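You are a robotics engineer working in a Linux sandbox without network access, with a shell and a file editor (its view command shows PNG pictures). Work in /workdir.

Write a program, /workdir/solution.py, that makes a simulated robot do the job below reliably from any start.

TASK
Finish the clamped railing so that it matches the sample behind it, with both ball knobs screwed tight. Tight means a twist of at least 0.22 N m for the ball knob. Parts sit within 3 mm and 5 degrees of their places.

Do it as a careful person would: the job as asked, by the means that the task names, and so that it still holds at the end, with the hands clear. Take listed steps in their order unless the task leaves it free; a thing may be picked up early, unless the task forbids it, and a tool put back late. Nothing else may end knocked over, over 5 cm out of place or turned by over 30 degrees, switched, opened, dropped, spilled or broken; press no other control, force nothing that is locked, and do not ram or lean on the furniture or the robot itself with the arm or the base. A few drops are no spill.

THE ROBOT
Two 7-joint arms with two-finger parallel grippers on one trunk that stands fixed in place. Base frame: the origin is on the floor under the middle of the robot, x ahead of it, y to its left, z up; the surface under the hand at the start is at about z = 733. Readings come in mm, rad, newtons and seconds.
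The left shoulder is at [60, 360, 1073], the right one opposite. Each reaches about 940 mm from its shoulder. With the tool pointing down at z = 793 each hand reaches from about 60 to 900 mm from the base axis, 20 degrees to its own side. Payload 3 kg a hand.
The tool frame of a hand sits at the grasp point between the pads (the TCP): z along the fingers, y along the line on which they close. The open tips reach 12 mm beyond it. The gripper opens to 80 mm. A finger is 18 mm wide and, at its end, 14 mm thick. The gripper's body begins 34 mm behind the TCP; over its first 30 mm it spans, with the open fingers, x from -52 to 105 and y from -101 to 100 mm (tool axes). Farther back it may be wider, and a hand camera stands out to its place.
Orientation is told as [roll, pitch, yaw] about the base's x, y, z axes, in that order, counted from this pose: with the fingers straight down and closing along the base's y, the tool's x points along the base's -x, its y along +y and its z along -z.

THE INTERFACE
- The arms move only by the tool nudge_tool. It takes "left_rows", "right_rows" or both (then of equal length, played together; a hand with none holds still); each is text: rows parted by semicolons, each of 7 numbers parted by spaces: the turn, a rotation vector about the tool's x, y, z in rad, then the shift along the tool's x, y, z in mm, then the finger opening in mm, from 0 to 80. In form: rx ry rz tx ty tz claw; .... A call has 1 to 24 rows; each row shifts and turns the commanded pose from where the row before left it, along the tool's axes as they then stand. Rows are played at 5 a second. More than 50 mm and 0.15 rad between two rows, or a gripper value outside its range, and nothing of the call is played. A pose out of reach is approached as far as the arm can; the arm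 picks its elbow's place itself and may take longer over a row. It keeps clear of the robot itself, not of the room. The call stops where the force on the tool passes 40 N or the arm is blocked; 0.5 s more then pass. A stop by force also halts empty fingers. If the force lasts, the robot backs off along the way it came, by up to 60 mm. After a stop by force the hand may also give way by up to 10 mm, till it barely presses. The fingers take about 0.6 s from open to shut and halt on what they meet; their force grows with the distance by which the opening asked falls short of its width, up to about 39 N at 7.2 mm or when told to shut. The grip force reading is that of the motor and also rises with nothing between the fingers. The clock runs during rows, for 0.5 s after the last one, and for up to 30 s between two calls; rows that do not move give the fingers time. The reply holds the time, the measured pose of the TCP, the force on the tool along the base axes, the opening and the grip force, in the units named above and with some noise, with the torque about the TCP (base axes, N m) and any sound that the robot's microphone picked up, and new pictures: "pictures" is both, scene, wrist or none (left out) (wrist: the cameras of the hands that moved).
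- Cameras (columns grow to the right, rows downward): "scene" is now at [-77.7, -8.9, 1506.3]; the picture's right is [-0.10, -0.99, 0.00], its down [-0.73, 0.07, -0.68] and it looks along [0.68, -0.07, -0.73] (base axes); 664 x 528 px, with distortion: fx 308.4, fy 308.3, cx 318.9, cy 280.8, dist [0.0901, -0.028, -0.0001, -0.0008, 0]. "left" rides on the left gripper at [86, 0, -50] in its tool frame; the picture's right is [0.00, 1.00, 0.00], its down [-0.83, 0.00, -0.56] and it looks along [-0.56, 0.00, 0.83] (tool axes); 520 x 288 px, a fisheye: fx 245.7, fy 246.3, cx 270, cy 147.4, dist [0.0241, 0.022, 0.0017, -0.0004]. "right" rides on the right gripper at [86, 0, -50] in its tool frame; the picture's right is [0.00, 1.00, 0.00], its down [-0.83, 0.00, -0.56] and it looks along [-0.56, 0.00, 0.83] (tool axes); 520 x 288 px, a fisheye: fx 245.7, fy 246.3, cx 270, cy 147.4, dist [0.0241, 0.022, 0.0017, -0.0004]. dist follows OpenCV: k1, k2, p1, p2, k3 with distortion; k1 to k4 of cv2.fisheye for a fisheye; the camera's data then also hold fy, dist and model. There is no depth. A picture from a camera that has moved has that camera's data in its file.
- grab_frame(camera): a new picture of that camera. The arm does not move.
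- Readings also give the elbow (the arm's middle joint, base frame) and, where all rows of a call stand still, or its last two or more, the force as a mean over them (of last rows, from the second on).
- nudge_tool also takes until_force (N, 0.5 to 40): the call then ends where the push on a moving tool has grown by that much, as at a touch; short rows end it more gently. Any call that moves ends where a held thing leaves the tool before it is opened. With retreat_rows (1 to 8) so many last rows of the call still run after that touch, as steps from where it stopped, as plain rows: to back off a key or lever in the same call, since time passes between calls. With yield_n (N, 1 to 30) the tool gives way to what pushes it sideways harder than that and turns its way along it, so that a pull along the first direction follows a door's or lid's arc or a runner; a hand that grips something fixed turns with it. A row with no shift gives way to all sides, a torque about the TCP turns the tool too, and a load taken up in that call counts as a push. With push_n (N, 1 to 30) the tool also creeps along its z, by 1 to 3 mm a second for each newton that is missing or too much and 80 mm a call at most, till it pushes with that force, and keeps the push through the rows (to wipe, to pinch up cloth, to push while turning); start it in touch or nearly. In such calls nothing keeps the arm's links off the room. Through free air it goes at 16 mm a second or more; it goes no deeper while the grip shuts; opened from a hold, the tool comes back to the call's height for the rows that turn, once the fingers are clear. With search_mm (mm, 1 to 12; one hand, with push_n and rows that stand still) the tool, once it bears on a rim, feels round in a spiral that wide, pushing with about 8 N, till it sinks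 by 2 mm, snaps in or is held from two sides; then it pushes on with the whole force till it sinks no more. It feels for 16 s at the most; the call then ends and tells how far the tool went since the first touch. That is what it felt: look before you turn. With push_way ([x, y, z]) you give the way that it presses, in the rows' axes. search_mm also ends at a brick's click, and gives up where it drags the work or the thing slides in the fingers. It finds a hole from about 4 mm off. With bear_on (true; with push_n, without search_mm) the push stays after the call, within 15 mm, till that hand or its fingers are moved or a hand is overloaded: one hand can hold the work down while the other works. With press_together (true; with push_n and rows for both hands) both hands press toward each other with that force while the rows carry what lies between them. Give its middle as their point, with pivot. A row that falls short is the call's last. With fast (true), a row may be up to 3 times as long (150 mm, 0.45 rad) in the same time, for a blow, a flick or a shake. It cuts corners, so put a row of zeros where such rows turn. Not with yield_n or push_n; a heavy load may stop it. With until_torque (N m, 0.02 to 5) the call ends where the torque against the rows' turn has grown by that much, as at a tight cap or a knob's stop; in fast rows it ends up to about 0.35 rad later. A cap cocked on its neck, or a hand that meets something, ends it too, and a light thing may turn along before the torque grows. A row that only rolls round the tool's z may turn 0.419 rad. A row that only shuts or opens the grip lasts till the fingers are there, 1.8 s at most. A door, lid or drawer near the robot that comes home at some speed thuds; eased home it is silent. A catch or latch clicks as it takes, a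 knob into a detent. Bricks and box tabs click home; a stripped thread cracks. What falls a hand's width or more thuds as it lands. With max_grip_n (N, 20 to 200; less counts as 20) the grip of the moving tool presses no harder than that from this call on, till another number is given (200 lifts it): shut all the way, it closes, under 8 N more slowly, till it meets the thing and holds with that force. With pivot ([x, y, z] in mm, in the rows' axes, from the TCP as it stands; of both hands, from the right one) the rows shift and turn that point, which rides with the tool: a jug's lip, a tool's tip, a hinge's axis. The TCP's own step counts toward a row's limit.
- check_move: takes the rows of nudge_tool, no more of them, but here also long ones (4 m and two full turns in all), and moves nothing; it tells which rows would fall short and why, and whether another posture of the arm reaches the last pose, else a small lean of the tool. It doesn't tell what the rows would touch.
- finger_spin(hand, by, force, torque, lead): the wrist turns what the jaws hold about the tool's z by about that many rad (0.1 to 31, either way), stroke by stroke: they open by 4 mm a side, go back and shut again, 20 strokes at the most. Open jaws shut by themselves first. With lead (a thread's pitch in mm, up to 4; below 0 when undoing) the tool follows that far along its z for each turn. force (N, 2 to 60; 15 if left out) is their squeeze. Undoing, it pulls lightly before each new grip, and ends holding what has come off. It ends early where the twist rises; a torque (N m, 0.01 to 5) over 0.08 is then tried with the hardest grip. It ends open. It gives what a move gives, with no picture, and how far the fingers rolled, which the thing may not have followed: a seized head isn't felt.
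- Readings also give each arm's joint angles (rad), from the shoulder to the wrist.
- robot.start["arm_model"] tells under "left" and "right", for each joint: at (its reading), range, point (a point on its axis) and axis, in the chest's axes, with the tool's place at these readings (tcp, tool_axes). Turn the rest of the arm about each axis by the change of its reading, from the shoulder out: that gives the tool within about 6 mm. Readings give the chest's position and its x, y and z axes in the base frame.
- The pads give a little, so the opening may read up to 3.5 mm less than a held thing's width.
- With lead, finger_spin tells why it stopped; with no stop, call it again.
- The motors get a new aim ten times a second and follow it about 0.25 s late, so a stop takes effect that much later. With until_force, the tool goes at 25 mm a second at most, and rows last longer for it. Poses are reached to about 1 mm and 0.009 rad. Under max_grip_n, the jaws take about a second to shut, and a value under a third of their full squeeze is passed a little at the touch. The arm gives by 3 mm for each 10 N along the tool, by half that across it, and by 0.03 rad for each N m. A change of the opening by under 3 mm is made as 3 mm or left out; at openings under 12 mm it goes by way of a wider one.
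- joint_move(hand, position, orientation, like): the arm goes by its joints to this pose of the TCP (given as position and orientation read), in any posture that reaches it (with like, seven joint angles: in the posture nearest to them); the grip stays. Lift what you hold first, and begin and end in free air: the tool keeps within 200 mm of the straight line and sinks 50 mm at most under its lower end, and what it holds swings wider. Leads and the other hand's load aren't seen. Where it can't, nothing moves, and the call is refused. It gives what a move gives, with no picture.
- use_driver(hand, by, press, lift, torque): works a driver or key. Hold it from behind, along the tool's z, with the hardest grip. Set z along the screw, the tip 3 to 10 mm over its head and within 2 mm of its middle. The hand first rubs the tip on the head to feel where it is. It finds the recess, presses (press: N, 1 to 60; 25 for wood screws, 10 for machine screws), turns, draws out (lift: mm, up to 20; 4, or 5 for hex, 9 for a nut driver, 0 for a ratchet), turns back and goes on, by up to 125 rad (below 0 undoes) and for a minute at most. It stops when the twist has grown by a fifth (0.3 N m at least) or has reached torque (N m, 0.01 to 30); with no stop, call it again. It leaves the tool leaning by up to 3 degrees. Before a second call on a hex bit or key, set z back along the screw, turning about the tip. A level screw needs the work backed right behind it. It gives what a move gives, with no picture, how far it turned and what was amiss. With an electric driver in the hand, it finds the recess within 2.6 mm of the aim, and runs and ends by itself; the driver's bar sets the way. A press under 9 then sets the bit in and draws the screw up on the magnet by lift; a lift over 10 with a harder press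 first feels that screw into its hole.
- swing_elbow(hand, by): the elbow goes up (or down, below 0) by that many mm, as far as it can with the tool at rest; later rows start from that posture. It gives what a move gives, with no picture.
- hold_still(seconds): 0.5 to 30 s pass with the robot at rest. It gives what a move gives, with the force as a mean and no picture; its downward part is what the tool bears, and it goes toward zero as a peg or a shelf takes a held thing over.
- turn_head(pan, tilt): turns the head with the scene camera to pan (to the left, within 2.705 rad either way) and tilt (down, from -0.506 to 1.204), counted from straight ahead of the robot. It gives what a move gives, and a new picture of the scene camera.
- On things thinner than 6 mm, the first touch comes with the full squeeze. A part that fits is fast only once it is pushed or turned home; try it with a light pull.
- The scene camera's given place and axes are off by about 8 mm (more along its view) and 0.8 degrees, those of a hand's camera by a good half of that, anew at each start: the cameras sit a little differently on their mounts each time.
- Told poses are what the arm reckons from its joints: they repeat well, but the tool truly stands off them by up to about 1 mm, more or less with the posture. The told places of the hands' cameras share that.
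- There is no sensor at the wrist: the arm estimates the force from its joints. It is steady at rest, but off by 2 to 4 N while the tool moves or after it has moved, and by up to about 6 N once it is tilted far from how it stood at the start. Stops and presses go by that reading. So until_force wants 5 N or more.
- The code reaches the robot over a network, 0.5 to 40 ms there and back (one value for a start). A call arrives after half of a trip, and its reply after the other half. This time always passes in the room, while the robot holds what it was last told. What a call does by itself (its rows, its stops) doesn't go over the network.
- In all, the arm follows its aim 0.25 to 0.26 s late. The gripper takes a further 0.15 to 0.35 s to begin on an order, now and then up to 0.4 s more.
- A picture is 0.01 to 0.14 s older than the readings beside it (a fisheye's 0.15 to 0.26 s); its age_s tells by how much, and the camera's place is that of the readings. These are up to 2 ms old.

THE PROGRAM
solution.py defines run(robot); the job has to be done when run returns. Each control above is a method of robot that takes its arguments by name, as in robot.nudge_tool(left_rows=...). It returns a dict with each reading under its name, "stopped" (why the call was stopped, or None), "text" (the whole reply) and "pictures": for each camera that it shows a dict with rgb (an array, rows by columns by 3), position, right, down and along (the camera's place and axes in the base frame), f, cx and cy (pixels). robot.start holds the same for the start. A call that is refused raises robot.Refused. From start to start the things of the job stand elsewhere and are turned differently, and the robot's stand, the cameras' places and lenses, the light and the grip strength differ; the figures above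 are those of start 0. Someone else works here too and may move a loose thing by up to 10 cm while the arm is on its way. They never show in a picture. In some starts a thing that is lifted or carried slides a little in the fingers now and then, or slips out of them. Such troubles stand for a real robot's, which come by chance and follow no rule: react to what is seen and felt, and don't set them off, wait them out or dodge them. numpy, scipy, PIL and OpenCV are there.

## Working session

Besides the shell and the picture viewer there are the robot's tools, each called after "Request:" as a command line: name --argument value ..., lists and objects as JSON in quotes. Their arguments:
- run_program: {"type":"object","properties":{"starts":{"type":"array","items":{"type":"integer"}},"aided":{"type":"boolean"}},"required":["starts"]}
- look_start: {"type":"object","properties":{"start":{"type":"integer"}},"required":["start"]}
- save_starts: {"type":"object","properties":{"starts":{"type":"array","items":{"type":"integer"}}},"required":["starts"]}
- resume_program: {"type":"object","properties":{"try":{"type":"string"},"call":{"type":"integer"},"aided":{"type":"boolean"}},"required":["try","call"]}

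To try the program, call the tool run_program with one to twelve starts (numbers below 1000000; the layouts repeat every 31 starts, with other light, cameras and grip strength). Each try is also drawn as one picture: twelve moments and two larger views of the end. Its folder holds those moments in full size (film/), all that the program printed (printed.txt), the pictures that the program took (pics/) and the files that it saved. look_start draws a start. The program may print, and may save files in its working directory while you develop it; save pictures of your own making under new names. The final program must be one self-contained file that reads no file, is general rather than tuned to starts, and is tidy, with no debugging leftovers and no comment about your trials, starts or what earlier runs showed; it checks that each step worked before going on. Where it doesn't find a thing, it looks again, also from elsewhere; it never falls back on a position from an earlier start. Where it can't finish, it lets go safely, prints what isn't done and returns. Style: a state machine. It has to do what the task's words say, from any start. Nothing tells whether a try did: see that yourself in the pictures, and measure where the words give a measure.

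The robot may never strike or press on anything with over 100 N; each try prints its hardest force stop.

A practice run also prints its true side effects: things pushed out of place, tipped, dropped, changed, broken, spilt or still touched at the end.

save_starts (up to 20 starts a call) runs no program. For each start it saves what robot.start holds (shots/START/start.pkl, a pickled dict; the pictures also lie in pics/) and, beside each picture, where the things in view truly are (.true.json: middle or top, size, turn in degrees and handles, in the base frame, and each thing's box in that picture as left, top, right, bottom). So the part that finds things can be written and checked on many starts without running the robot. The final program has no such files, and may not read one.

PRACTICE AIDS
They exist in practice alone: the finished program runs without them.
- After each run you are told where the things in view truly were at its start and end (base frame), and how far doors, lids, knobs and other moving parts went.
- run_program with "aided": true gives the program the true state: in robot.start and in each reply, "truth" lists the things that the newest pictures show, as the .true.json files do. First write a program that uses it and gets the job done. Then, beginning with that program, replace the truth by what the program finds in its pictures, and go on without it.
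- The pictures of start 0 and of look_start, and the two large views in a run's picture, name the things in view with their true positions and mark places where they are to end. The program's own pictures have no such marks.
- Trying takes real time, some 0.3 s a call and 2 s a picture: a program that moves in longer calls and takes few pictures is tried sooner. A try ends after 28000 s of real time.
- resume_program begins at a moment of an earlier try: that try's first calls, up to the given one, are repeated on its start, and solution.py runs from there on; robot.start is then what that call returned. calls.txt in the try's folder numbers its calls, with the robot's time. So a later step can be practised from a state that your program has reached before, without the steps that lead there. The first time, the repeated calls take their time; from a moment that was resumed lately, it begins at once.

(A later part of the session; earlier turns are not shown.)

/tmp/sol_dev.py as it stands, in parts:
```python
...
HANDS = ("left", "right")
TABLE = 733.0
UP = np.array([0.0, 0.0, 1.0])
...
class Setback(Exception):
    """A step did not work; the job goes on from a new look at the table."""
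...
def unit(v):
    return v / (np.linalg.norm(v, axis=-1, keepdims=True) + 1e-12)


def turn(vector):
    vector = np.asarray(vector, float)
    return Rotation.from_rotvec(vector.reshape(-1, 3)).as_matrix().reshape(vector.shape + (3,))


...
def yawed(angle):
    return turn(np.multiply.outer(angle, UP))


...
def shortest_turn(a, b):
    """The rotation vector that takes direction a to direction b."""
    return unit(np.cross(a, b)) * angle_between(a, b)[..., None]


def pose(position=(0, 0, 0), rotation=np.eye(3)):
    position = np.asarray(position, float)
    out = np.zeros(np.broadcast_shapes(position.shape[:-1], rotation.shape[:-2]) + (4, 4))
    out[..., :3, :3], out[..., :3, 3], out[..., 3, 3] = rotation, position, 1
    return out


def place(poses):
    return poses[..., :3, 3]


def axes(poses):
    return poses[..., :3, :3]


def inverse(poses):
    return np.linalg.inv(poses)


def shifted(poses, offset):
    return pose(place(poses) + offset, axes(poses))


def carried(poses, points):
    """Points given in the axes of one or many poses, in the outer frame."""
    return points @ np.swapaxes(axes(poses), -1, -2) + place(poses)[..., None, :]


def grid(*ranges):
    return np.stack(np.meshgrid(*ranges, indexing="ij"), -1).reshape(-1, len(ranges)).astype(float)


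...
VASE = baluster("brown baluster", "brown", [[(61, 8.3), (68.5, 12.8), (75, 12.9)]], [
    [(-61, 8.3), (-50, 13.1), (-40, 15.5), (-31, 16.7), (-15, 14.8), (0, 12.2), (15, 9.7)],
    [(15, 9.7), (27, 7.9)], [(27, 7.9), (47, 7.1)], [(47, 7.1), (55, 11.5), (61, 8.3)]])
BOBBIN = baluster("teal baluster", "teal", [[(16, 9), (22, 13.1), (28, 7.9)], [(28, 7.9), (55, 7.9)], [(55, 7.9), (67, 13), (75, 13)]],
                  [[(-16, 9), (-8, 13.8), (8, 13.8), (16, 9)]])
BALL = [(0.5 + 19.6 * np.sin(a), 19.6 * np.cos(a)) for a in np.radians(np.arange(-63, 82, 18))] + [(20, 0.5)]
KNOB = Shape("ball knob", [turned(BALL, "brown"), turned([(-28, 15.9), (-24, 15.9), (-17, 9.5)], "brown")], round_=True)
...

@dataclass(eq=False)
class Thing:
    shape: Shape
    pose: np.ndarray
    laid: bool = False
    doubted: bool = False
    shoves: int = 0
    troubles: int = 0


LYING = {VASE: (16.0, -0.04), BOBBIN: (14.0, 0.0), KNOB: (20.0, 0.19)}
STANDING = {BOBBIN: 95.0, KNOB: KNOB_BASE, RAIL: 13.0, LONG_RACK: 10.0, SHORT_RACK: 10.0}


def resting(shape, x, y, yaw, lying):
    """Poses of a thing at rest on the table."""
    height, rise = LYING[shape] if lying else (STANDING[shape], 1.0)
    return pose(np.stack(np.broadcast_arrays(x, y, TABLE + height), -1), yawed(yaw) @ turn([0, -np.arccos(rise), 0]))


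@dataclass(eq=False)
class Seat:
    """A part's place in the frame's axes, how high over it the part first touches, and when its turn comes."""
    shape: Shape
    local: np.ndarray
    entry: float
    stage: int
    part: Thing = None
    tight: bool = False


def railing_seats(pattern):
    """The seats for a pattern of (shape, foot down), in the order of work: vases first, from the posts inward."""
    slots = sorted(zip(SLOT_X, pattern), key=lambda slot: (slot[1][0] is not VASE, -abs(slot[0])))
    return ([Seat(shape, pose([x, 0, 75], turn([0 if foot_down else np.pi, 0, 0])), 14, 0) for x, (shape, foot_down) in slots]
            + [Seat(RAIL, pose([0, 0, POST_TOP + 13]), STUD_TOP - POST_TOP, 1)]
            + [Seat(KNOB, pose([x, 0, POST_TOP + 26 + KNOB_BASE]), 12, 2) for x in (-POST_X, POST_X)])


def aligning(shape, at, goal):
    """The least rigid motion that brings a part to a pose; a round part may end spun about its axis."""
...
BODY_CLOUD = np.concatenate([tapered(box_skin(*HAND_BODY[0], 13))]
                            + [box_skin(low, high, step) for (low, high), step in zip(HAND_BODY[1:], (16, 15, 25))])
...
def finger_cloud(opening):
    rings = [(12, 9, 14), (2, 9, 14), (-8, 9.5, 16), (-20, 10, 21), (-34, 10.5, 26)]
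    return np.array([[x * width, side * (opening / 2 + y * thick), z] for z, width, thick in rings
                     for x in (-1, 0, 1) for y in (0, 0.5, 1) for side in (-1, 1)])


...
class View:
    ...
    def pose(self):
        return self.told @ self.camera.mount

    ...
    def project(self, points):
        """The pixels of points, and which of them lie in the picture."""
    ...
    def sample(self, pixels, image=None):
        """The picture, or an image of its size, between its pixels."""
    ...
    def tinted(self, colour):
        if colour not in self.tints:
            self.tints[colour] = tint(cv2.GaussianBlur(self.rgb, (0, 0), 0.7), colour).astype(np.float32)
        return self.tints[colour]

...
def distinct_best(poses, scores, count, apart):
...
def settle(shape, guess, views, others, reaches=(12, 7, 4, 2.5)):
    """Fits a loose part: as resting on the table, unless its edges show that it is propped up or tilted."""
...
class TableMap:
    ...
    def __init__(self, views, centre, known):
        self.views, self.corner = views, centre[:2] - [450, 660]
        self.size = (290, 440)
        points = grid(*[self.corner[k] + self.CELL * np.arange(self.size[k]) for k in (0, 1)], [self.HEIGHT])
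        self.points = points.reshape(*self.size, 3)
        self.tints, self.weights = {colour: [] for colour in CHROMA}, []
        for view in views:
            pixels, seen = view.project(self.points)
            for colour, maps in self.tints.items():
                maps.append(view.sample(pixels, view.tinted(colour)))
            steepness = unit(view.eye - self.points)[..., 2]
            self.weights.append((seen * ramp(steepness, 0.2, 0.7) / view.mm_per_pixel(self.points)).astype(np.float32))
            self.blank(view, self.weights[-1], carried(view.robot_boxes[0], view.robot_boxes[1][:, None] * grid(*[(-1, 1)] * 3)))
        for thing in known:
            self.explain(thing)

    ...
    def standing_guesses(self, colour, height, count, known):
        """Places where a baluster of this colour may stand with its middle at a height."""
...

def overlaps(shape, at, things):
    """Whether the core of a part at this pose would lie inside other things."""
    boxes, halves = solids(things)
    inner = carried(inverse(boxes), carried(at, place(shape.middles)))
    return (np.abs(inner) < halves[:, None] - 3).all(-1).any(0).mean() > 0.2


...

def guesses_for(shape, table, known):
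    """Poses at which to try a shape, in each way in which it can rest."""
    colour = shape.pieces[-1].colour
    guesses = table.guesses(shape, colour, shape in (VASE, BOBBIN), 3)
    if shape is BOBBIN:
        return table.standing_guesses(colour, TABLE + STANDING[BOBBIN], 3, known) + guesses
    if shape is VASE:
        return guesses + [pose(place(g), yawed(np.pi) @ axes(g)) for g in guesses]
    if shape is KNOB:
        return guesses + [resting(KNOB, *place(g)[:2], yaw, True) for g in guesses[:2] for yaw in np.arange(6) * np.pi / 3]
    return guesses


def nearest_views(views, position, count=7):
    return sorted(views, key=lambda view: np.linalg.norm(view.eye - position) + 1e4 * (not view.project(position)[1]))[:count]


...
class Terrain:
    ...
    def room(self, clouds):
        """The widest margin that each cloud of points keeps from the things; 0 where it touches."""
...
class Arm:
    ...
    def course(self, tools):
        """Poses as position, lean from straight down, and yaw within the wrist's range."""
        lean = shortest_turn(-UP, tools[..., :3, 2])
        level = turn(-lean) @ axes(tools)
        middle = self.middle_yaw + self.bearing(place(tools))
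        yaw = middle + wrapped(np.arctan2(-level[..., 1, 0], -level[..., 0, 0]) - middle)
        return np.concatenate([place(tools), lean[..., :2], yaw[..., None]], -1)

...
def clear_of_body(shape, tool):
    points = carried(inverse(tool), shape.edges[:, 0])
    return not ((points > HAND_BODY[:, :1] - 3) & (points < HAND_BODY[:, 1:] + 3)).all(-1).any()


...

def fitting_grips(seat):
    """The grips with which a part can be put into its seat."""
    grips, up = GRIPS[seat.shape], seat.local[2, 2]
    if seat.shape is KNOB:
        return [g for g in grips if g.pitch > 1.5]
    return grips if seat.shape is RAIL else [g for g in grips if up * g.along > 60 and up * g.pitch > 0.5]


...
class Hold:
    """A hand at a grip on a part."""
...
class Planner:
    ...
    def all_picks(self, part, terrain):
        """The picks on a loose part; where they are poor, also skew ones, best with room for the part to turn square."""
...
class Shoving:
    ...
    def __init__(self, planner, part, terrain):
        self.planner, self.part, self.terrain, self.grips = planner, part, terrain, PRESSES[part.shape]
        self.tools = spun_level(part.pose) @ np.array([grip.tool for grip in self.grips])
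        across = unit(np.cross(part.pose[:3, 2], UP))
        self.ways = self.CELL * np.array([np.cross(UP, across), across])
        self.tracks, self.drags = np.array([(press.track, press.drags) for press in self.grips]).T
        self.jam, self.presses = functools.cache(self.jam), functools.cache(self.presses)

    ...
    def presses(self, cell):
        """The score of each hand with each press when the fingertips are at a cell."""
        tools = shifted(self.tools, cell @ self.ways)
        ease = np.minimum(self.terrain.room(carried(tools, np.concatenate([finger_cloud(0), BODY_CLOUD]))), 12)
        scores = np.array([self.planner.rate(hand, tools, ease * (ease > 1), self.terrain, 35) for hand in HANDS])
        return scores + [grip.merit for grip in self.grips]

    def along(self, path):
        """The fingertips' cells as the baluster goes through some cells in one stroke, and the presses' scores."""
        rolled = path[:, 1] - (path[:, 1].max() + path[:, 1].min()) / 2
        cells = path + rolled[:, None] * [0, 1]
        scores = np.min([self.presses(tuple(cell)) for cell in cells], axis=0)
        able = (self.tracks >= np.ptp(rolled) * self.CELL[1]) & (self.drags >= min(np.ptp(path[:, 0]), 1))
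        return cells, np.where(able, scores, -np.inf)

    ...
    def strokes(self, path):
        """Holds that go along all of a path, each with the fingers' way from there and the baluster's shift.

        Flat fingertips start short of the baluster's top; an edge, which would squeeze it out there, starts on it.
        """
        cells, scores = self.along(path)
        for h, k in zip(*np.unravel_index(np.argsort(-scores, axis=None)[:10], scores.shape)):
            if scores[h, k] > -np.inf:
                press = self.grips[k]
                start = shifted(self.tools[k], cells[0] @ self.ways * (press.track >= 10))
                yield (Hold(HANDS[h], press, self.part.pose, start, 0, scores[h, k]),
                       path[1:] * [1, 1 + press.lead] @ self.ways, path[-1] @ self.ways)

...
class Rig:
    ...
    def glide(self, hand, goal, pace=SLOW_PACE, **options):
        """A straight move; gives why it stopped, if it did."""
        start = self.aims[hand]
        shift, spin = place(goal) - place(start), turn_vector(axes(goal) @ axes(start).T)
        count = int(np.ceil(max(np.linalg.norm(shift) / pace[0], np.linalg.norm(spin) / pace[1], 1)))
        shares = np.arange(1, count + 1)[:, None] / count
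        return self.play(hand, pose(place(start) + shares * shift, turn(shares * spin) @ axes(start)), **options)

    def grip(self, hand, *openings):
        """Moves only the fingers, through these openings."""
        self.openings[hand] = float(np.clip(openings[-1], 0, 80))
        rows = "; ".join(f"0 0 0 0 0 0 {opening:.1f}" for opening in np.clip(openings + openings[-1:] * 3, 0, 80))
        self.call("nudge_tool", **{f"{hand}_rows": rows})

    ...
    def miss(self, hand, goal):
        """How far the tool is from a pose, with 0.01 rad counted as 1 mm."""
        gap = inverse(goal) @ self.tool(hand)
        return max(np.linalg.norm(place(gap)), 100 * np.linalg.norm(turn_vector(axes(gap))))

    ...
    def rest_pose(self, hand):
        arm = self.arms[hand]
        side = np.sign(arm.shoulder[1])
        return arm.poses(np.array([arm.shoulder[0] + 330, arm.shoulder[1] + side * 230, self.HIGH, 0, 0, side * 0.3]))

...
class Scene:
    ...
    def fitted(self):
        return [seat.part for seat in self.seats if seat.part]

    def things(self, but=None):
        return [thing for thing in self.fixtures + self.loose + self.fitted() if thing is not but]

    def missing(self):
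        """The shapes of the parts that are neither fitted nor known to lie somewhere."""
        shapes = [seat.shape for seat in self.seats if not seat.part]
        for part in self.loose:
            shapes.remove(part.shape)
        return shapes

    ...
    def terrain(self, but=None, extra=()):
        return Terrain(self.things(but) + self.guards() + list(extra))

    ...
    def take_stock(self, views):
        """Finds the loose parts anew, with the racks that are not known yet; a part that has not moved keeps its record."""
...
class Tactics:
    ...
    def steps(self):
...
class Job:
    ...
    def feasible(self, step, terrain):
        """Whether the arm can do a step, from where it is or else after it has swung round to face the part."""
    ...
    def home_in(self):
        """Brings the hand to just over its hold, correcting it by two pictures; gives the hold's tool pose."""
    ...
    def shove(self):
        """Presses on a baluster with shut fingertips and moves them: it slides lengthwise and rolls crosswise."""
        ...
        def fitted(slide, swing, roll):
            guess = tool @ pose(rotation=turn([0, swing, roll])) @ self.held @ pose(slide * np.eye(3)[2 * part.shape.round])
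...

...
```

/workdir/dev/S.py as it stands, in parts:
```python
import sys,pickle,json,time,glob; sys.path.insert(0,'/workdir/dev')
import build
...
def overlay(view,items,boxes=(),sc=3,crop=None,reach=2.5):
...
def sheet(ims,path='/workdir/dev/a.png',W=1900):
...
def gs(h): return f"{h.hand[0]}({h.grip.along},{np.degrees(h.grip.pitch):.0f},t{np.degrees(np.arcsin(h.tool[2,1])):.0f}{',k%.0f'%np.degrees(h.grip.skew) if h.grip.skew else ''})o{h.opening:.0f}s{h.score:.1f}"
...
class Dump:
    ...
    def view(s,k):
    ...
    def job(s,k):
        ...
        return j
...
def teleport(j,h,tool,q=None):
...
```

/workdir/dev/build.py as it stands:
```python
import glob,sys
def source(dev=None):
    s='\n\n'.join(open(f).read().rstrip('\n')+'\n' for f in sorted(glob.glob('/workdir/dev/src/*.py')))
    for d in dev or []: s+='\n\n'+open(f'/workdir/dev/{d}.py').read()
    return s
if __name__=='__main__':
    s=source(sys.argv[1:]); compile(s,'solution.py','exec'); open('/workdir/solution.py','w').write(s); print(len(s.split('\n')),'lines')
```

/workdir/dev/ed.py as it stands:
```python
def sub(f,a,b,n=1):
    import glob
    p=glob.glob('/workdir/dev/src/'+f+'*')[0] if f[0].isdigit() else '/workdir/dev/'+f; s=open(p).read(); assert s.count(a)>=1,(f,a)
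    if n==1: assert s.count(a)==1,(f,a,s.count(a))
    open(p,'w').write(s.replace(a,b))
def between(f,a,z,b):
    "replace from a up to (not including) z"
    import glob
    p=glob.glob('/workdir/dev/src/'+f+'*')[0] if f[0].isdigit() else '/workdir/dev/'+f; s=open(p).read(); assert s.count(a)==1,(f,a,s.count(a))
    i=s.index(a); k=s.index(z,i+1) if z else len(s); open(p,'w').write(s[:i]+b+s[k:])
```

```bash
cd /workdir/dev; export OMP_NUM_THREADS=1 OPENBLAS_NUM_THREADS=1; cat > /tmp/e1.py <<'EOF'
import sys; sys.path.insert(0,'/workdir/dev')
from ed import *
between('06','@dataclass(eq=False)\nclass Press','def fitting_grips','''@dataclass(eq=False)
class Press(Grip):
    """Fingertips set on a lying baluster, or behind its end; width is their opening.

    track is how far it can roll under them, lead how far they gain on it for each mm that it rolls,
    and slides whether they can take it toward its foot and toward its head.
    """
    track: float = 0.0
    lead: float = 1.0
    slides: tuple = (False, False)


FINGERS_DOWN, LEANS = turn([0, -np.pi / 2, 0]), np.arange(-6, 7) / 8


def presses_on(shape, places):
    """The farther the fingers lean, the squarer they have to stand to the baluster; a neck gives most hold for a drag."""
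    presses = []
    for (along, radius), (yaw, pitch) in itertools.product(places, grid(np.arange(24) * np.pi / 12, LEANS)):
        neck, askew, across = radius < 10, abs(np.sin(2 * yaw)), abs(np.cos(yaw))
        if abs(pitch) < (0.8 if askew < 0.1 and neck else 0.6 if askew < 0.6 or neck else 0.3):
            tip = pose([radius, 0, along], turn([yaw, 0, 0]) @ turn([0, pitch, 0]) @ FINGERS_DOWN)
            tool = tip @ pose([9 * np.sign(np.round(tip[0, 0], 3)), 0, -12])
            track = 6.5 + 10 * across if pitch else 10 + 6 * across
            drags = neck or (across < 0.3 and radius > 13)
            merit = neck / 2 - abs(pitch) * (1 + askew)
            presses.append(Press(tool, 0, merit, pitch, along, 0, track, 0.6 if neck else 1, (drags, drags)))
    return [press for press in presses if clear_of_body(shape, press.tool)]


def pushes_on(shape):
    """The back of a finger just behind either end; an open hand reaches farther past what stands beside it."""
    level, pushes = turn([0, -np.arcsin(LYING[shape][1]), 0]), []
    for end, opening, side, skew, pitch in grid((-1, 1), (0, 80), (-1, 1), (-0.25, 0, 0.25), LEANS):
        tip = pose(end * 94 * UP, level @ turn([side * np.pi / 2 + skew, 0, 0]) @ turn([0, pitch, 0]) @ FINGERS_DOWN)
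        tool = tip @ pose([0, end * side * (opening / 2 + 14), -7])
        pushes.append(Press(tool, opening, 0.3 - abs(pitch) - 2 * abs(skew), pitch, end * 94, skew, slides=(end > 0, end < 0)))
    return pushes


PRESSES = {VASE: presses_on(VASE, [(-31, 17), (37, 7.5), (68, 13)]) + pushes_on(VASE),
           BOBBIN: presses_on(BOBBIN, [(0, 14), (42, 8), (-42, 8)]) + pushes_on(BOBBIN)}


''')
sub('06','''        self.tracks, self.drags = np.array([(press.track, press.drags) for press in self.grips]).T
''','''        self.tracks, self.backs, self.forths = np.array([(press.track, *press.slides) for press in self.grips]).T
        self.clouds = carried(self.tools, np.array([np.concatenate([finger_cloud(p.width), BODY_CLOUD]) for p in self.grips]))
''')
sub('06','''        tools = shifted(self.tools, cell @ self.ways)
        ease = np.minimum(self.terrain.room(carried(tools, np.concatenate([finger_cloud(0), BODY_CLOUD]))), 12)
''','''        tools = shifted(self.tools, cell @ self.ways)
        ease = np.minimum(self.terrain.room(self.clouds + cell @ self.ways), 12)
''')
sub('06','''        able = (self.tracks >= np.ptp(rolled) * self.CELL[1]) & (self.drags >= min(np.ptp(path[:, 0]), 1))
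''','''        slid = np.diff(path[:, 0])
        able = (self.tracks >= np.ptp(rolled) * self.CELL[1]) & (-self.backs <= slid.min()) & (slid.max() <= self.forths)
''')
sub('06','Hold(HANDS[h], press, self.part.pose, start, 0, scores[h, k])','Hold(HANDS[h], press, self.part.pose, start, press.width, scores[h, k])')
EOF
python3 /tmp/e1.py; cat > /tmp/c1.py <<'EOF'
import sys; sys.path.insert(0,'/workdir/dev')
from S import *
print(len(PRESSES[VASE]),len(PRESSES[BOBBIN]))
P=resting(VASE,0,0,0,True)
for p in PRESSES[VASE]:
    if not p.track and p.pitch in(0,.5) and p.skew==0:
        t=P@p.tool; c=carried(t,finger_cloud(p.width)); s=carried(inverse(P),c)
        print(p.along,p.width,p.pitch,p.slides,place(t),t[:3,2],'low',c[:,2].min()-TABLE,'s',np.abs(s[:,2]).min())
EOF
python3 /tmp/c1.py; cat /tmp/t18_all.txt | tail -n +5
```

```text
870 932
-94.0 0.0 0.0 (np.False_, np.True_) [107.92   0.   759.76] [-0.  0. -1.] low 14.759999999999991 s 83.64960384307508
-94.0 0.0 0.5 (np.False_, np.True_) [107.92  -3.36 758.9 ] [-0.    0.48 -0.88] low 11.057257343110223 s 83.24748051836153
-94.0 0.0 0.0 (np.False_, np.True_) [107.92  -0.   759.76] [-0. -0. -1.] low 14.759999999999991 s 83.64960384307508
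-94.0 0.0 0.5 (np.False_, np.True_) [107.92   3.36 758.9 ] [-0.   -0.48 -0.88] low 11.057257343110223 s 83.24748051836153
-94.0 80.0 0.0 (np.False_, np.True_) [147.92   0.   759.76] [-0.  0. -1.] low 14.759999999999991 s 83.64960384307508
-94.0 80.0 0.5 (np.False_, np.True_) [147.92  -3.36 758.9 ] [-0.    0.48 -0.88] low 11.057257343110223 s 83.24748051836153
-94.0 80.0 0.0 (np.False_, np.True_) [147.92  -0.   759.76] [-0. -0. -1.] low 14.759999999999991 s 83.64960384307508
-94.0 80.0 0.5 (np.False_, np.True_) [147.92   3.36 758.9 ] [-0.   -0.48 -0.88] low 11.057257343110223 s 83.24748051836153
94.0 0.0 0.0 (np.True_, np.False_) [-107.92   -0.    752.24] [-0.  0. -1.] low 7.240000000000009 s 80.36960384307508
94.0 0.0 0.5 (np.True_, np.False_) [-107.92   -3.36  751.38] [-0.    0.48 -0.88] low 3.537257343110241 s 80.3690097153611
94.0 0.0 0.0 (np.True_, np.False_) [-107.92    0.    752.24] [-0. -0. -1.] low 7.240000000000009 s 80.36960384307508
94.0 0.0 0.5 (np.True_, np.False_) [-107.92    3.36  751.38] [-0.   -0.48 -0.88] low 3.537257343110241 s 80.3690097153611
94.0 80.0 0.0 (np.True_, np.False_) [-147.92   -0.    752.24] [-0.  0. -1.] low 7.240000000000009 s 80.36960384307508
94.0 80.0 0.5 (np.True_, np.False_) [-147.92   -3.36  751.38] [-0.    0.48 -0.88] low 3.537257343110241 s 80.36900971536113
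94.0 80.0 0.0 (np.True_, np.False_) [-147.92    0.    752.24] [-0. -0. -1.] low 7.240000000000009 s 80.36960384307508
94.0 80.0 0.5 (np.True_, np.False_) [-147.92    3.36  751.38] [-0.   -0.48 -0.88] low 3.537257343110241 s 80.36900971536113
```

```bash
cd /workdir/dev; export OMP_NUM_THREADS=1 OPENBLAS_NUM_THREADS=1; V=1 timeout 560 python3 t18.py 27; cat /tmp/t18_all.txt | tail -n +5
```

```text
   [] 3s
   ['brl(-71,0,t0)o34s0.9_'] 55s
   ['SHOVE[-14.  95.]brr(37,29,t-2)o0s-1.1'] 98s
   ['SHOVE[-5. 36.]brr(94.0,21,t0,k-14)o80s0.1'] 104s
   ['SHOVE[6. 1.]brl(68,-7,t2)o0s1.3'] 111s
   ['SHOVE[-3. 24.]brl(94.0,-7,t-0,k-14)o0s-1.0'] 113s
   ['brl(-71,-30,t12)o40s0.8_'] 116s
   ['brl>'] 118s
   ['brr>'] 120s
   ['brr_'] 122s
   ['brl>'] 123s
   ['ter>'] 124s
   ['ter>'] 125s
   ['tor>'] 125s
   ['bar>'] 128s
   ['bar_'] 130s
27 brl(-71,0,t0)o34s0.9_ SHOVE[-14.  95.]brr(37,29,t-2)o0s-1.1 SHOVE[-5. 36.]brr(94.0,21,t0,k-14)o80s0.1 ^ SHOVE[6. 1.]brl(68,-7,t2)o0s1.3 ^ SHOVE[-3. 24.]brl(94.0,-7,t-0,k-14)o0s-1.0 brl(-71,-30,t12)o40s0.8_ brl> brr> brr_ brl> ter> ter> tor> bar> bar_ bal> DONE 130s
4 tol_ SHOVE[12.  1.]brl(-31,-14,t-1)o0s0.8 SHOVE[ 13. -11.]brl(37,0,t-2)o0s2.4 brr_ brl> brr> brl_ brl> ter> ter> tol> bar> bal> DONE 92s
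5 brr_ brl> brl_ brr> brl_ brl> ter> ter> tor> bar> bal> DONE 18s
6 brr_ brl(71,0,t-0)o50s0.9_ brl> brl> brl_ brl> ter> ter> tor> bar> bar_ bal> DONE 24s
7 brl_ brl> brl_ brr> brl_ brl> ter> ter> ^ tol> bar> bal> DONE 31s
8 brr_ brr_ brl_ brl(-71,-15,t-1,k-32)o44s-0.2_ brr> brr> brr> ter> ter> tor> bar> bar> DONE 32s
9 brl_ brl> brr> brl> ter> ter> tor> bar> bal> DONE 23s
```

```bash
cd /workdir/dev; export OMP_NUM_THREADS=1 OPENBLAS_NUM_THREADS=1; cat > /tmp/e2.py <<'EOF'
import sys; sys.path.insert(0,'/workdir/dev')
from ed import *
between('10','    def shove(self):','        course = arm.course(shifted(start','''    def shove(self):
        """Moves the fingertips on or behind a baluster: it slides lengthwise and rolls crosswise."""
        scene, rig, step, part = self.scene, self.rig, self.step, self.step.part
        hand, start = step.hold.hand, self.home_in()
        if start is None:
            return self.choose
        part.shoves += 1
        if step.hold.grip.track:
            rig.glide(hand, shifted(start, 5 * UP), until_force=15)
            if not rig.glide(hand, shifted(start, -11 * UP), (1.5, 0.05), until_force=8) or rig.miss(hand, start) > 5:
                raise Setback(f"the fingertips did not find the top of the {part.shape.name}")
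            start = shifted(rig.aims[hand], -self.PRESS_DEPTH * UP)
        elif rig.glide(hand, start, until_force=10) and rig.miss(hand, start) > 3:
            raise Setback(f"the fingertips did not get behind the {part.shape.name}")
        arm = rig.arms[hand]
''')
EOF
python3 /tmp/e2.py;  V=1 timeout 560 python3 t18.py 25; cat /tmp/t18_all.txt | tail -n +11
```

```text
   [] 2s
   ['tor_'] 38s
   ['SHOVE[  4. -38.]brr(37,29,t-2)o0s0.2'] 73s
   ['SHOVE[12. -3.]brr(68,-14,t2)o0s0.6'] 107s
   ['SHOVE[ -7. -60.]brr(37,29,t-2)o0s1.2'] 173s
   ['brr(36,0,t-12)o21s-0.7_'] 176s
   ['brr>'] 178s
   ['brl_'] 180s
   ['brr>'] 182s
   ['brr_'] 184s
   ['brl>'] 186s
   ['ter>'] 187s
   ['ter>'] 187s
   ['tor>'] 188s
   ['bar>'] 190s
   ['bar_'] 191s
25 tor_ SHOVE[  4. -38.]brr(37,29,t-2)o0s0.2 SHOVE[12. -3.]brr(68,-14,t2)o0s0.6 SHOVE[ -7. -60.]brr(37,29,t-2)o0s1.2 brr(36,0,t-12)o21s-0.7_ brr> brl_ brr> brr_ brl> ter> ter> tor> bar> bar_ bal> DONE 191s
10 brl_ brl> brl_ brr> brl_ brr> ter> ter> tol> bar> bar_ bal> DONE 25s
11 brl_ brl> brl> brl_ brl> ter> ter> tor> bar> bar_ bal> DONE 21s
12 tol_ SHOVE[  7. -47.]brl(-31,14,t2)o0s0.2 ^ SHOVE[ 14. -95.]brr(-31,-14,t-2)o0s1.9 brr_ brr> brl_ brr> brl_ brl> ter> ter> tor> bar> bar_ bal> DONE 135s
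```

```bash
cd /workdir/dev; export OMP_NUM_THREADS=1 OPENBLAS_NUM_THREADS=1; grep -v "fit#" ../runs/026_start28/log.txt | tail -42 | cut -c1-200; cat > /tmp/c2.py <<'EOF'
import sys; sys.path.insert(0,'/workdir/dev')
from S import *
D=Dump('026_start28'); print(len(D.d['views']),[(k,s[0],s[1]) for k,s in enumerate(D.d['states'])][-12:])
print([(k,v[0]) for k,v in enumerate(D.d['views'])][-24:])
n=len(D.d['views']); sheet([overlay(D.view(k),[],sc=1.2) for k in range(n-23,n-14)])
EOF
python3 /tmp/c2.py
```

```text
[932s c350] CHOOSE
[943s c355] PICK brown baluster [643.6 175.3 748.5] l(-71,-15,t-6)o40s1.1   
[962s c365] CARRY
[972s c367] LAY_DOWN brown baluster [641.3 176.  835. ] l(-71,-15,t-0)o50s2.5   
[975s c370]     lower -> -1.7
[982s c374] CHOOSE
[986s c376] PICK brown baluster [430.3 162.2 748.8] r(71,45,t0)o50s2.2 seat  
[1007s c386]     nudge_tool right {} -> stopped in row 4 (right hand): the held thing left the tool; the commanded pose is now the measured one [365.5 202.6 817.3] F [0.5 0.8 2. ] w 0.0   
[1007s c386] SETBACK the brown baluster did not come up: stopped in row 4 (right hand): the held thing left the tool; the commanded pose is now the measured one
[1007s c386] BACK_OFF
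[1014s c390] SURVEY
[1056s c409] CHOOSE
[1056s c410] PICK brown baluster [430.2 181.  749.4] r(71,45,t0)o50s1.4 seat  
[1082s c421] CARRY
[1090s c423] FIT brown baluster [430.  181.5 842.4] r(71,45,t0)o50s2.2 seat  
[1098s c428]     lower -> -0.1
[1098s c428] RELEASE
[1106s c433] CHOOSE
[1119s c437] PICK teal baluster [ 660.3 -310.2  827.6] r(71,90,t-0)o50s2.5 seat  
[1137s c447] CARRY
[1140s c448]     nudge_tool right {} -> stopped in row 11 (right hand): the held thing left the tool; the commanded pose is now the measured one [671.  -65.6 958.9] F [0.3 0.1 0.8] w 0.0   
[1140s c448] SETBACK the right hand did not get there: stopped in row 11 (right hand): the held thing left the tool; the commanded pose is now the measured one
[1140s c448] BACK_OFF
[1149s c452] SURVEY
[1228s c488]     cpu 15
[1228s c488] CHOOSE
[1228s c489] PICK teal baluster [ 730.  -310.4  827.8] r(71,90,t-0)o50s2.5 seat  
[1255s c499] CARRY
[1262s c501] FIT teal baluster [ 729.9 -310.   923. ] r(71,90,t-0)o50s2.5 seat  
[1269s c506]     lower -> -0.5
[1269s c506] RELEASE
[1276s c511] CHOOSE
[1284s c514] SURVEY
[1398s c562]     cpu 31
[1398s c562] CHOOSE
[1398s c563] SURVEY
[1510s c611]     cpu 28
[1510s c611] CHOOSE
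[1510s c612] SURVEY
[1627s c662]     cpu 27
[1627s c662] CHOOSE
[1627s c663] GIVE_UP
237 [(70, 'pick', 489), (71, 'carry', 499), (72, 'fit', 501), (73, 'release', 506), (74, 'choose', 511), (75, 'survey', 514), (76, 'choose', 562), (77, 'survey', 563), (78, 'choose', 611), (79, 'survey', 612), (80, 'choose', 662), (81, 'give_up', 663)]
[(213, 'right'), (214, 'scene'), (215, 'scene'), (216, 'left'), (217, 'left'), (218, 'left'), (219, 'right'), (220, 'right'), (221, 'right'), (222, 'scene'), (223, 'left'), (224, 'left'), (225, 'left'), (226, 'right'), (227, 'right'), (228, 'right'), (229, 'scene'), (230, 'left'), (231, 'left'), (232, 'left'), (233, 'right'), (234, 'right'), (235, 'right'), (236, 'scene')]
```

View /workdir/dev/a.png

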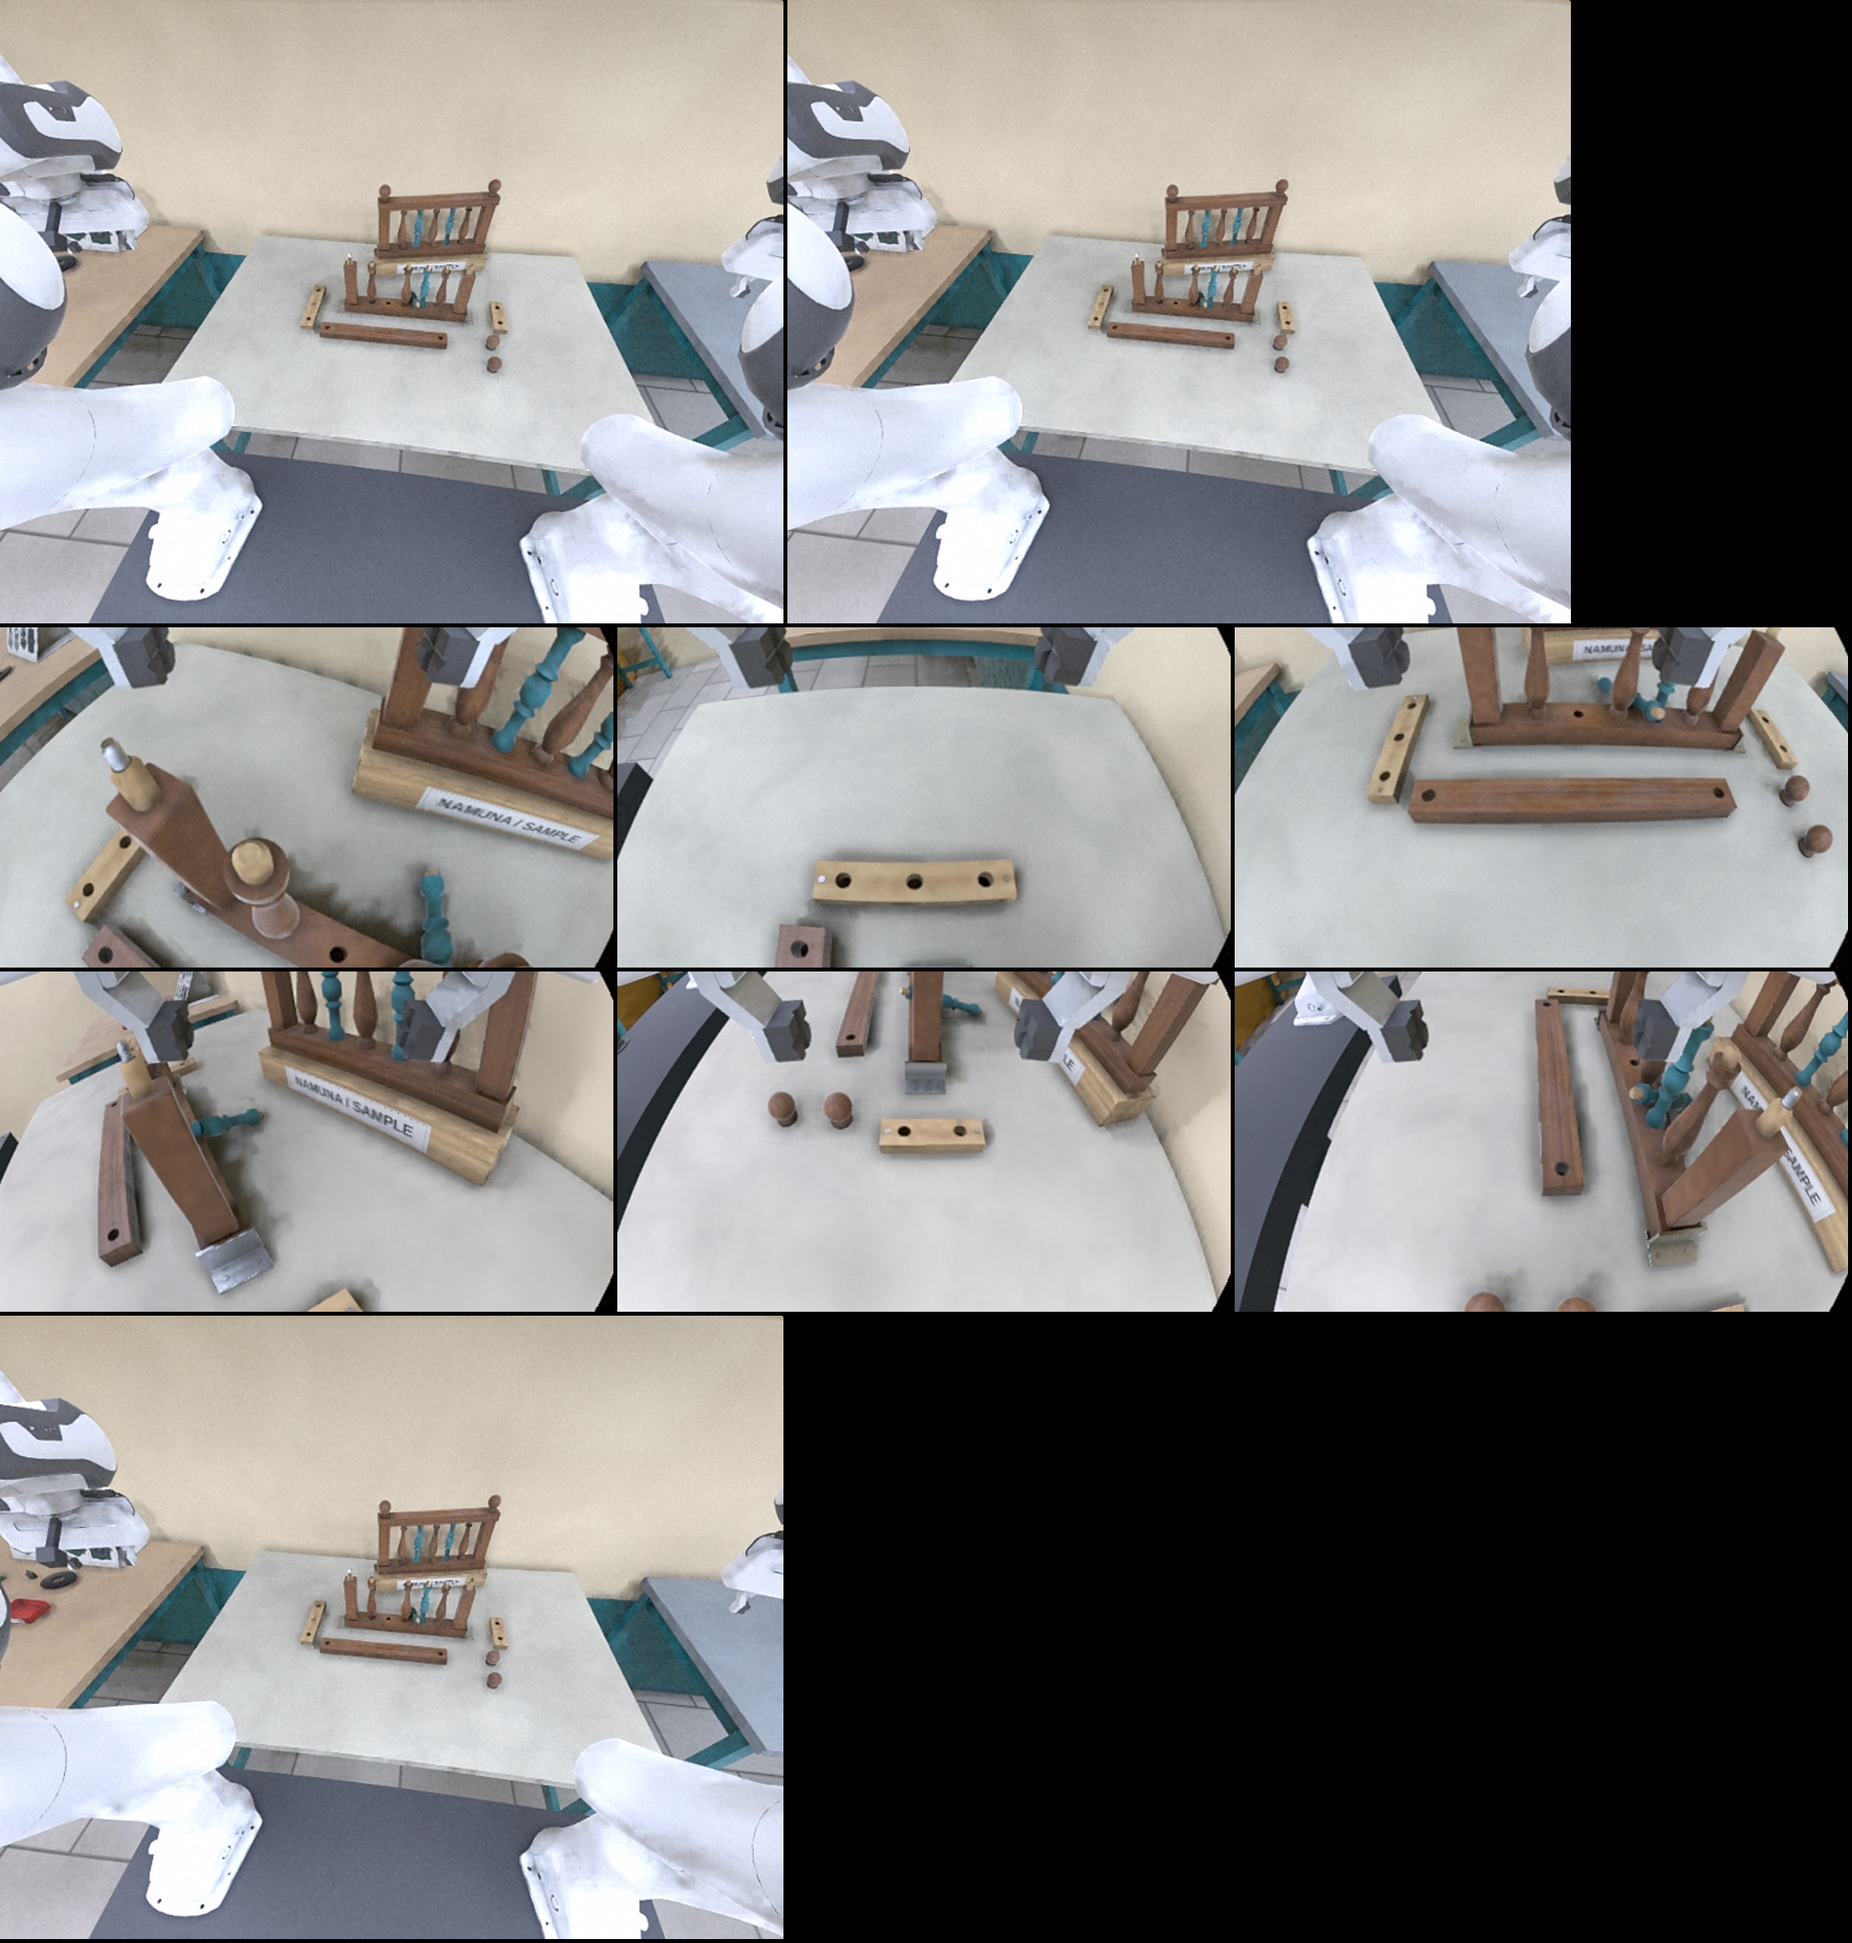

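```bash
cd /workdir/dev; export OMP_NUM_THREADS=1 OPENBLAS_NUM_THREADS=1; cat > /tmp/e3.py <<'EOF'
import sys; sys.path.insert(0,'/workdir/dev')
from ed import *
sub('04','def overlaps(shape, at, things):','''def unexplained(view, colour, known):
    """An image that is 1 where a colour shows that no known thing has, 0 on the known things, and -1 elsewhere."""
    shown = view.tinted(colour)
    votes, alike = 2 * shown - 1, np.zeros_like(shown)
    covered = alike.copy()
    for thing, piece in ((thing, piece) for thing in known for piece in thing.shape.pieces):
        pixels, seen = view.project(carried(thing.pose, piece.edges[:, 0]))
        if seen.any():
            cv2.fillConvexPoly(alike if piece.colour in (colour, "other") else covered, cv2.convexHull(pixels[seen].astype(np.int32)), 1)
    return np.maximum(votes, covered - 1) * (1 - cv2.dilate(alike, np.ones((5, 5))))


def leaning_guesses(views, shape, centre, known):
    """Poses of a baluster that leans on something: along lines of points that the views agree to show in its colour."""
    cell, size, corner = 6, (100, 160, 18), np.array([centre[0] - 330, centre[1] - 480, TABLE + 10])
    points = corner + cell * grid(*map(np.arange, size))
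    total, weight = np.zeros((2, len(points)))
    for view in views:
        pixels, seen = view.project(points)
        votes = seen * view.sample(pixels, unexplained(view, shape.colours[-1], known))
        total, weight = total + votes, weight + np.abs(votes)
    evidence = total / (weight + 1)
    yaw, rise = np.radians(grid(np.arange(0, 360, 8), (0, 8, 16, 24, 34, 46, 60))).T
    ways = yawed(yaw) @ turn(np.outer(np.pi / 2 - rise, [0, 1, 0]))
    poses = pose(points[np.argsort(-evidence)[:300], None], ways).reshape(-1, 4, 4)
    cells = np.round((carried(poses, grid([0], [0], [-88, 88, *range(-70, 71, 14)])) - corner) / cell).astype(int)
    along = evidence[np.ravel_multi_index(np.moveaxis(cells, -1, 0), size, mode="clip")]
    best = distinct_best(poses, along[:, 2:].mean(1) - 0.15 * along[:, :2].sum(1), 3, 12)
    return best + [guess @ pose(rotation=turn([np.pi, 0, 0])) for guess in best if shape is VASE]


def overlaps(shape, at, things):''')
EOF
python3 /tmp/e3.py; cat > t60.py <<'EOF'
from S import *
D=Dump('026_start28'); n=len(D.d['views'])
for k,vs in ((76,range(215,222)),(76,range(215,229)),(76,range(215,236)),(76,range(222,229)),(76,range(229,236))):
    j=D.job(k); sc=j.scene; views=[D.view(i) for i in vs]; known=sc.things()
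    for s,seat in zip(sc.seats,D.d['states'][k][5]): pass
    t0=time.time(); G=leaning_guesses(views,BOBBIN,place(sc.frame),known); print('t',time.time()-t0)
    for g in G:
        f=settle(BOBBIN,g,nearest_views(views,place(g)),known); print(place(g),g[:3,2],'->',place(f.pose),f.pose[:3,2],round(f.support,2),f.count,round(f.error,1),overlaps(BOBBIN,f.pose,known))
print([(t.shape.name,place(t.pose).round()) for t in sc.fitted()])
EOF
python3 t60.py;  cat /tmp/t18_all.txt | tail -n +14
```

```text
t 0.37597131729125977
[737.82 -18.01 767.  ] [-0.86 -0.31  0.41] -> [732.51 -21.14 772.58] [-0.9  -0.23  0.36] 0.81 344 0.3 False
[731.82 -18.01 779.  ] [-0.89 -0.19  0.41] -> [732.47 -21.22 772.61] [-0.9  -0.23  0.36] 0.83 347 0.3 False
[749.82 -12.01 767.  ] [-0.81 -0.17  0.56] -> [752.91 -25.32 747.3 ] [-0.84 -0.54 -0.  ] 0.15 61 0.9 True
t 0.5024051666259766
[737.82 -18.01 767.  ] [-0.89 -0.19  0.41] -> [732.18 -21.34 772.85] [-0.9  -0.23  0.37] 0.86 415 0.2 False
[731.82 -18.01 779.  ] [-0.89 -0.19  0.41] -> [732.25 -21.29 772.8 ] [-0.9  -0.23  0.37] 0.87 417 0.2 False
[731.82 -30.01 773.  ] [-0.94 -0.2   0.28] -> [732.17 -21.34 772.84] [-0.9  -0.23  0.37] 0.87 415 0.2 False
t 0.8107564449310303
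[737.82 -18.01 767.  ] [-0.89 -0.19  0.41] -> [732.18 -21.34 772.85] [-0.9  -0.23  0.37] 0.86 415 0.2 False
[731.82 -18.01 779.  ] [-0.86 -0.31  0.41] -> [732.18 -21.34 772.86] [-0.9  -0.23  0.37] 0.86 414 0.2 False
[731.82 -30.01 773.  ] [-0.86 -0.31  0.41] -> [732.21 -21.29 772.83] [-0.9  -0.23  0.37] 0.87 415 0.2 False
t 0.2886190414428711
[737.82 -18.01 767.  ] [-0.89 -0.19  0.41] -> [732.05 -21.37 772.7 ] [-0.9  -0.23  0.37] 0.83 426 0.3 False
[731.82 -24.01 779.  ] [-0.89 -0.19  0.41] -> [732.03 -21.39 772.71] [-0.9  -0.23  0.37] 0.83 425 0.3 False
[725.82 -24.01 767.  ] [-0.94 -0.2   0.28] -> [731.97 -21.43 772.73] [-0.9  -0.23  0.37] 0.83 424 0.3 False
t 0.3463246822357178
[737.82 -18.01 773.  ] [-0.89 -0.19  0.41] -> [731.53 -21.45 772.1 ] [-0.9  -0.23  0.37] 0.8 501 0.3 False
[731.82 -18.01 761.  ] [-0.94 -0.2   0.28] -> [731.53 -21.49 772.05] [-0.9  -0.23  0.37] 0.8 498 0.3 False
[731.82 -18.01 785.  ] [-0.89 -0.19  0.41] -> [731.46 -21.51 772.12] [-0.9  -0.23  0.37] 0.8 497 0.3 False
[('brown baluster', array([ 690., -112.,  844.])), ('brown baluster', array([690., 112., 844.])), ('brown baluster', array([690.,   0., 844.])), ('teal baluster', array([690., -56., 844.]))]
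13 brr_ SHOVE[ 1. -6.]brl(68,14,t2)o0s1.6 brl(36,15,t-12)o40s0.6_ SHOVE[ -7. -12.]brl(37,14,t-2)o0s2.1 SHOVE[-13. -11.]brr(37,0,t-2)o0s1.8 brl_ brl> brr> brl> ter> ter> tol> bar> bar_ bal> DONE 59s
14 brl> brr> brl_ brl> ter> ter> tol> bar> bar> DONE 14s
15 brr(-71,0,t-6)o34s0.7_ brr(36,0,t-6)o24s0.7_ brl> brl> brl> ter> ter> tor> bar> bar> DONE 17s
```

```bash
cd /workdir/dev; export OMP_NUM_THREADS=1 OPENBLAS_NUM_THREADS=1; cat > /tmp/e4.py <<'EOF'
import sys; sys.path.insert(0,'/workdir/dev')
from ed import *
between('04','def guesses_for(','def nearest_views','''def guesses_for(shape, table, known):
    """Poses at which to try a shape, in each way in which it can rest."""
    colour = shape.colours[-1]
    if shape is BOBBIN:
        yield from table.standing_guesses(colour, TABLE + STANDING[BOBBIN], 3, known)
    guesses = table.guesses(shape, colour, shape in BALUSTERS, 3)
    yield from guesses
    if shape is VASE:
        yield from (pose(place(g), yawed(np.pi) @ axes(g)) for g in guesses)
    if shape is KNOB:
        yield from (resting(KNOB, *place(g)[:2], yaw, True) for g in guesses[:2] for yaw in np.arange(6) * np.pi / 3)
    if shape in BALUSTERS:
        yield from leaning_guesses(table.views, shape, table.centre, known)


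''')
sub('04','self.views, self.corner = views, centre[:2] - [450, 660]','self.views, self.centre, self.corner = views, centre, centre[:2] - [450, 660]')
sub('02','''BALL = [(0.5''','''BALUSTERS = (VASE, BOBBIN)
BALL = [(0.5''')
for f in ('06','09','10'):
    import glob; p=glob.glob('/workdir/dev/src/'+f+'*')[0]; s=open(p).read(); print(s.count('in PRESSES')); open(p,'w').write(s.replace('in PRESSES','in BALUSTERS'))
EOF
python3 /tmp/e4.py; cat > t61.py <<'EOF'
from S import *
D=Dump('026_start28'); print([(k,s[0],s[1]) for k,s in enumerate(D.d['states'])][66:72])
for k in (69,76):
    j=D.job(k); sc,rig=j.scene,j.rig
    for h in HANDS: teleport(j,h,rig.rest_pose(h))
    if k==76: sc.take_stock([D.view(i) for i in range(215,222)]); print(sc.missing())
    else: sc.loose.append(Thing(BOBBIN,pose([732.2,-21.3,772.8],turn(shortest_turn(UP,unit(np.array([-.9,-.23,.37])))))))
    print([(t.shape.name,place(t.pose).round()) for t in sc.loose])
    part=[t for t in sc.loose if t.shape is BOBBIN and abs(t.pose[2,3]-772)<5][0]
    print([gs(h) for h in j.planner.all_picks(part,sc.terrain(part))[:8]]); t0=time.time()
    T=sc.terrain(); st=next((st for st in j.tactics.steps() if j.feasible(st,T)),None)
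    print(st and (st.part.shape.name,place(st.part.pose),gs(st.hold),st.shift,st.seat is not None),time.time()-t0)
EOF
timeout 560 python3 t61.py
```

```text
2
1
1
[(66, 'carry', 447), (67, 'back_off', 448), (68, 'survey', 452), (69, 'choose', 488), (70, 'pick', 489), (71, 'carry', 499)]
[('teal baluster', array([ 730., -310.,  828.])), ('teal baluster', array([731., -19., 773.])), ('top rail', array([566.,  61., 746.])), ('ball knob', array([ 572., -276.,  761.])), ('ball knob', array([ 488., -271.,  761.])), ('teal baluster', array([732., -21., 773.]))]
[]
('teal baluster', array([ 730.01, -310.38,  827.82]), 'r(71,90,t-0)o50s2.5', None, True) 8.877810955047607
[]
[('teal baluster', array([733., -21., 773.])), ('top rail', array([566.,  61., 746.])), ('ball knob', array([ 572., -275.,  761.])), ('ball knob', array([ 488., -270.,  761.]))]
[]
None 8.594772577285767
```

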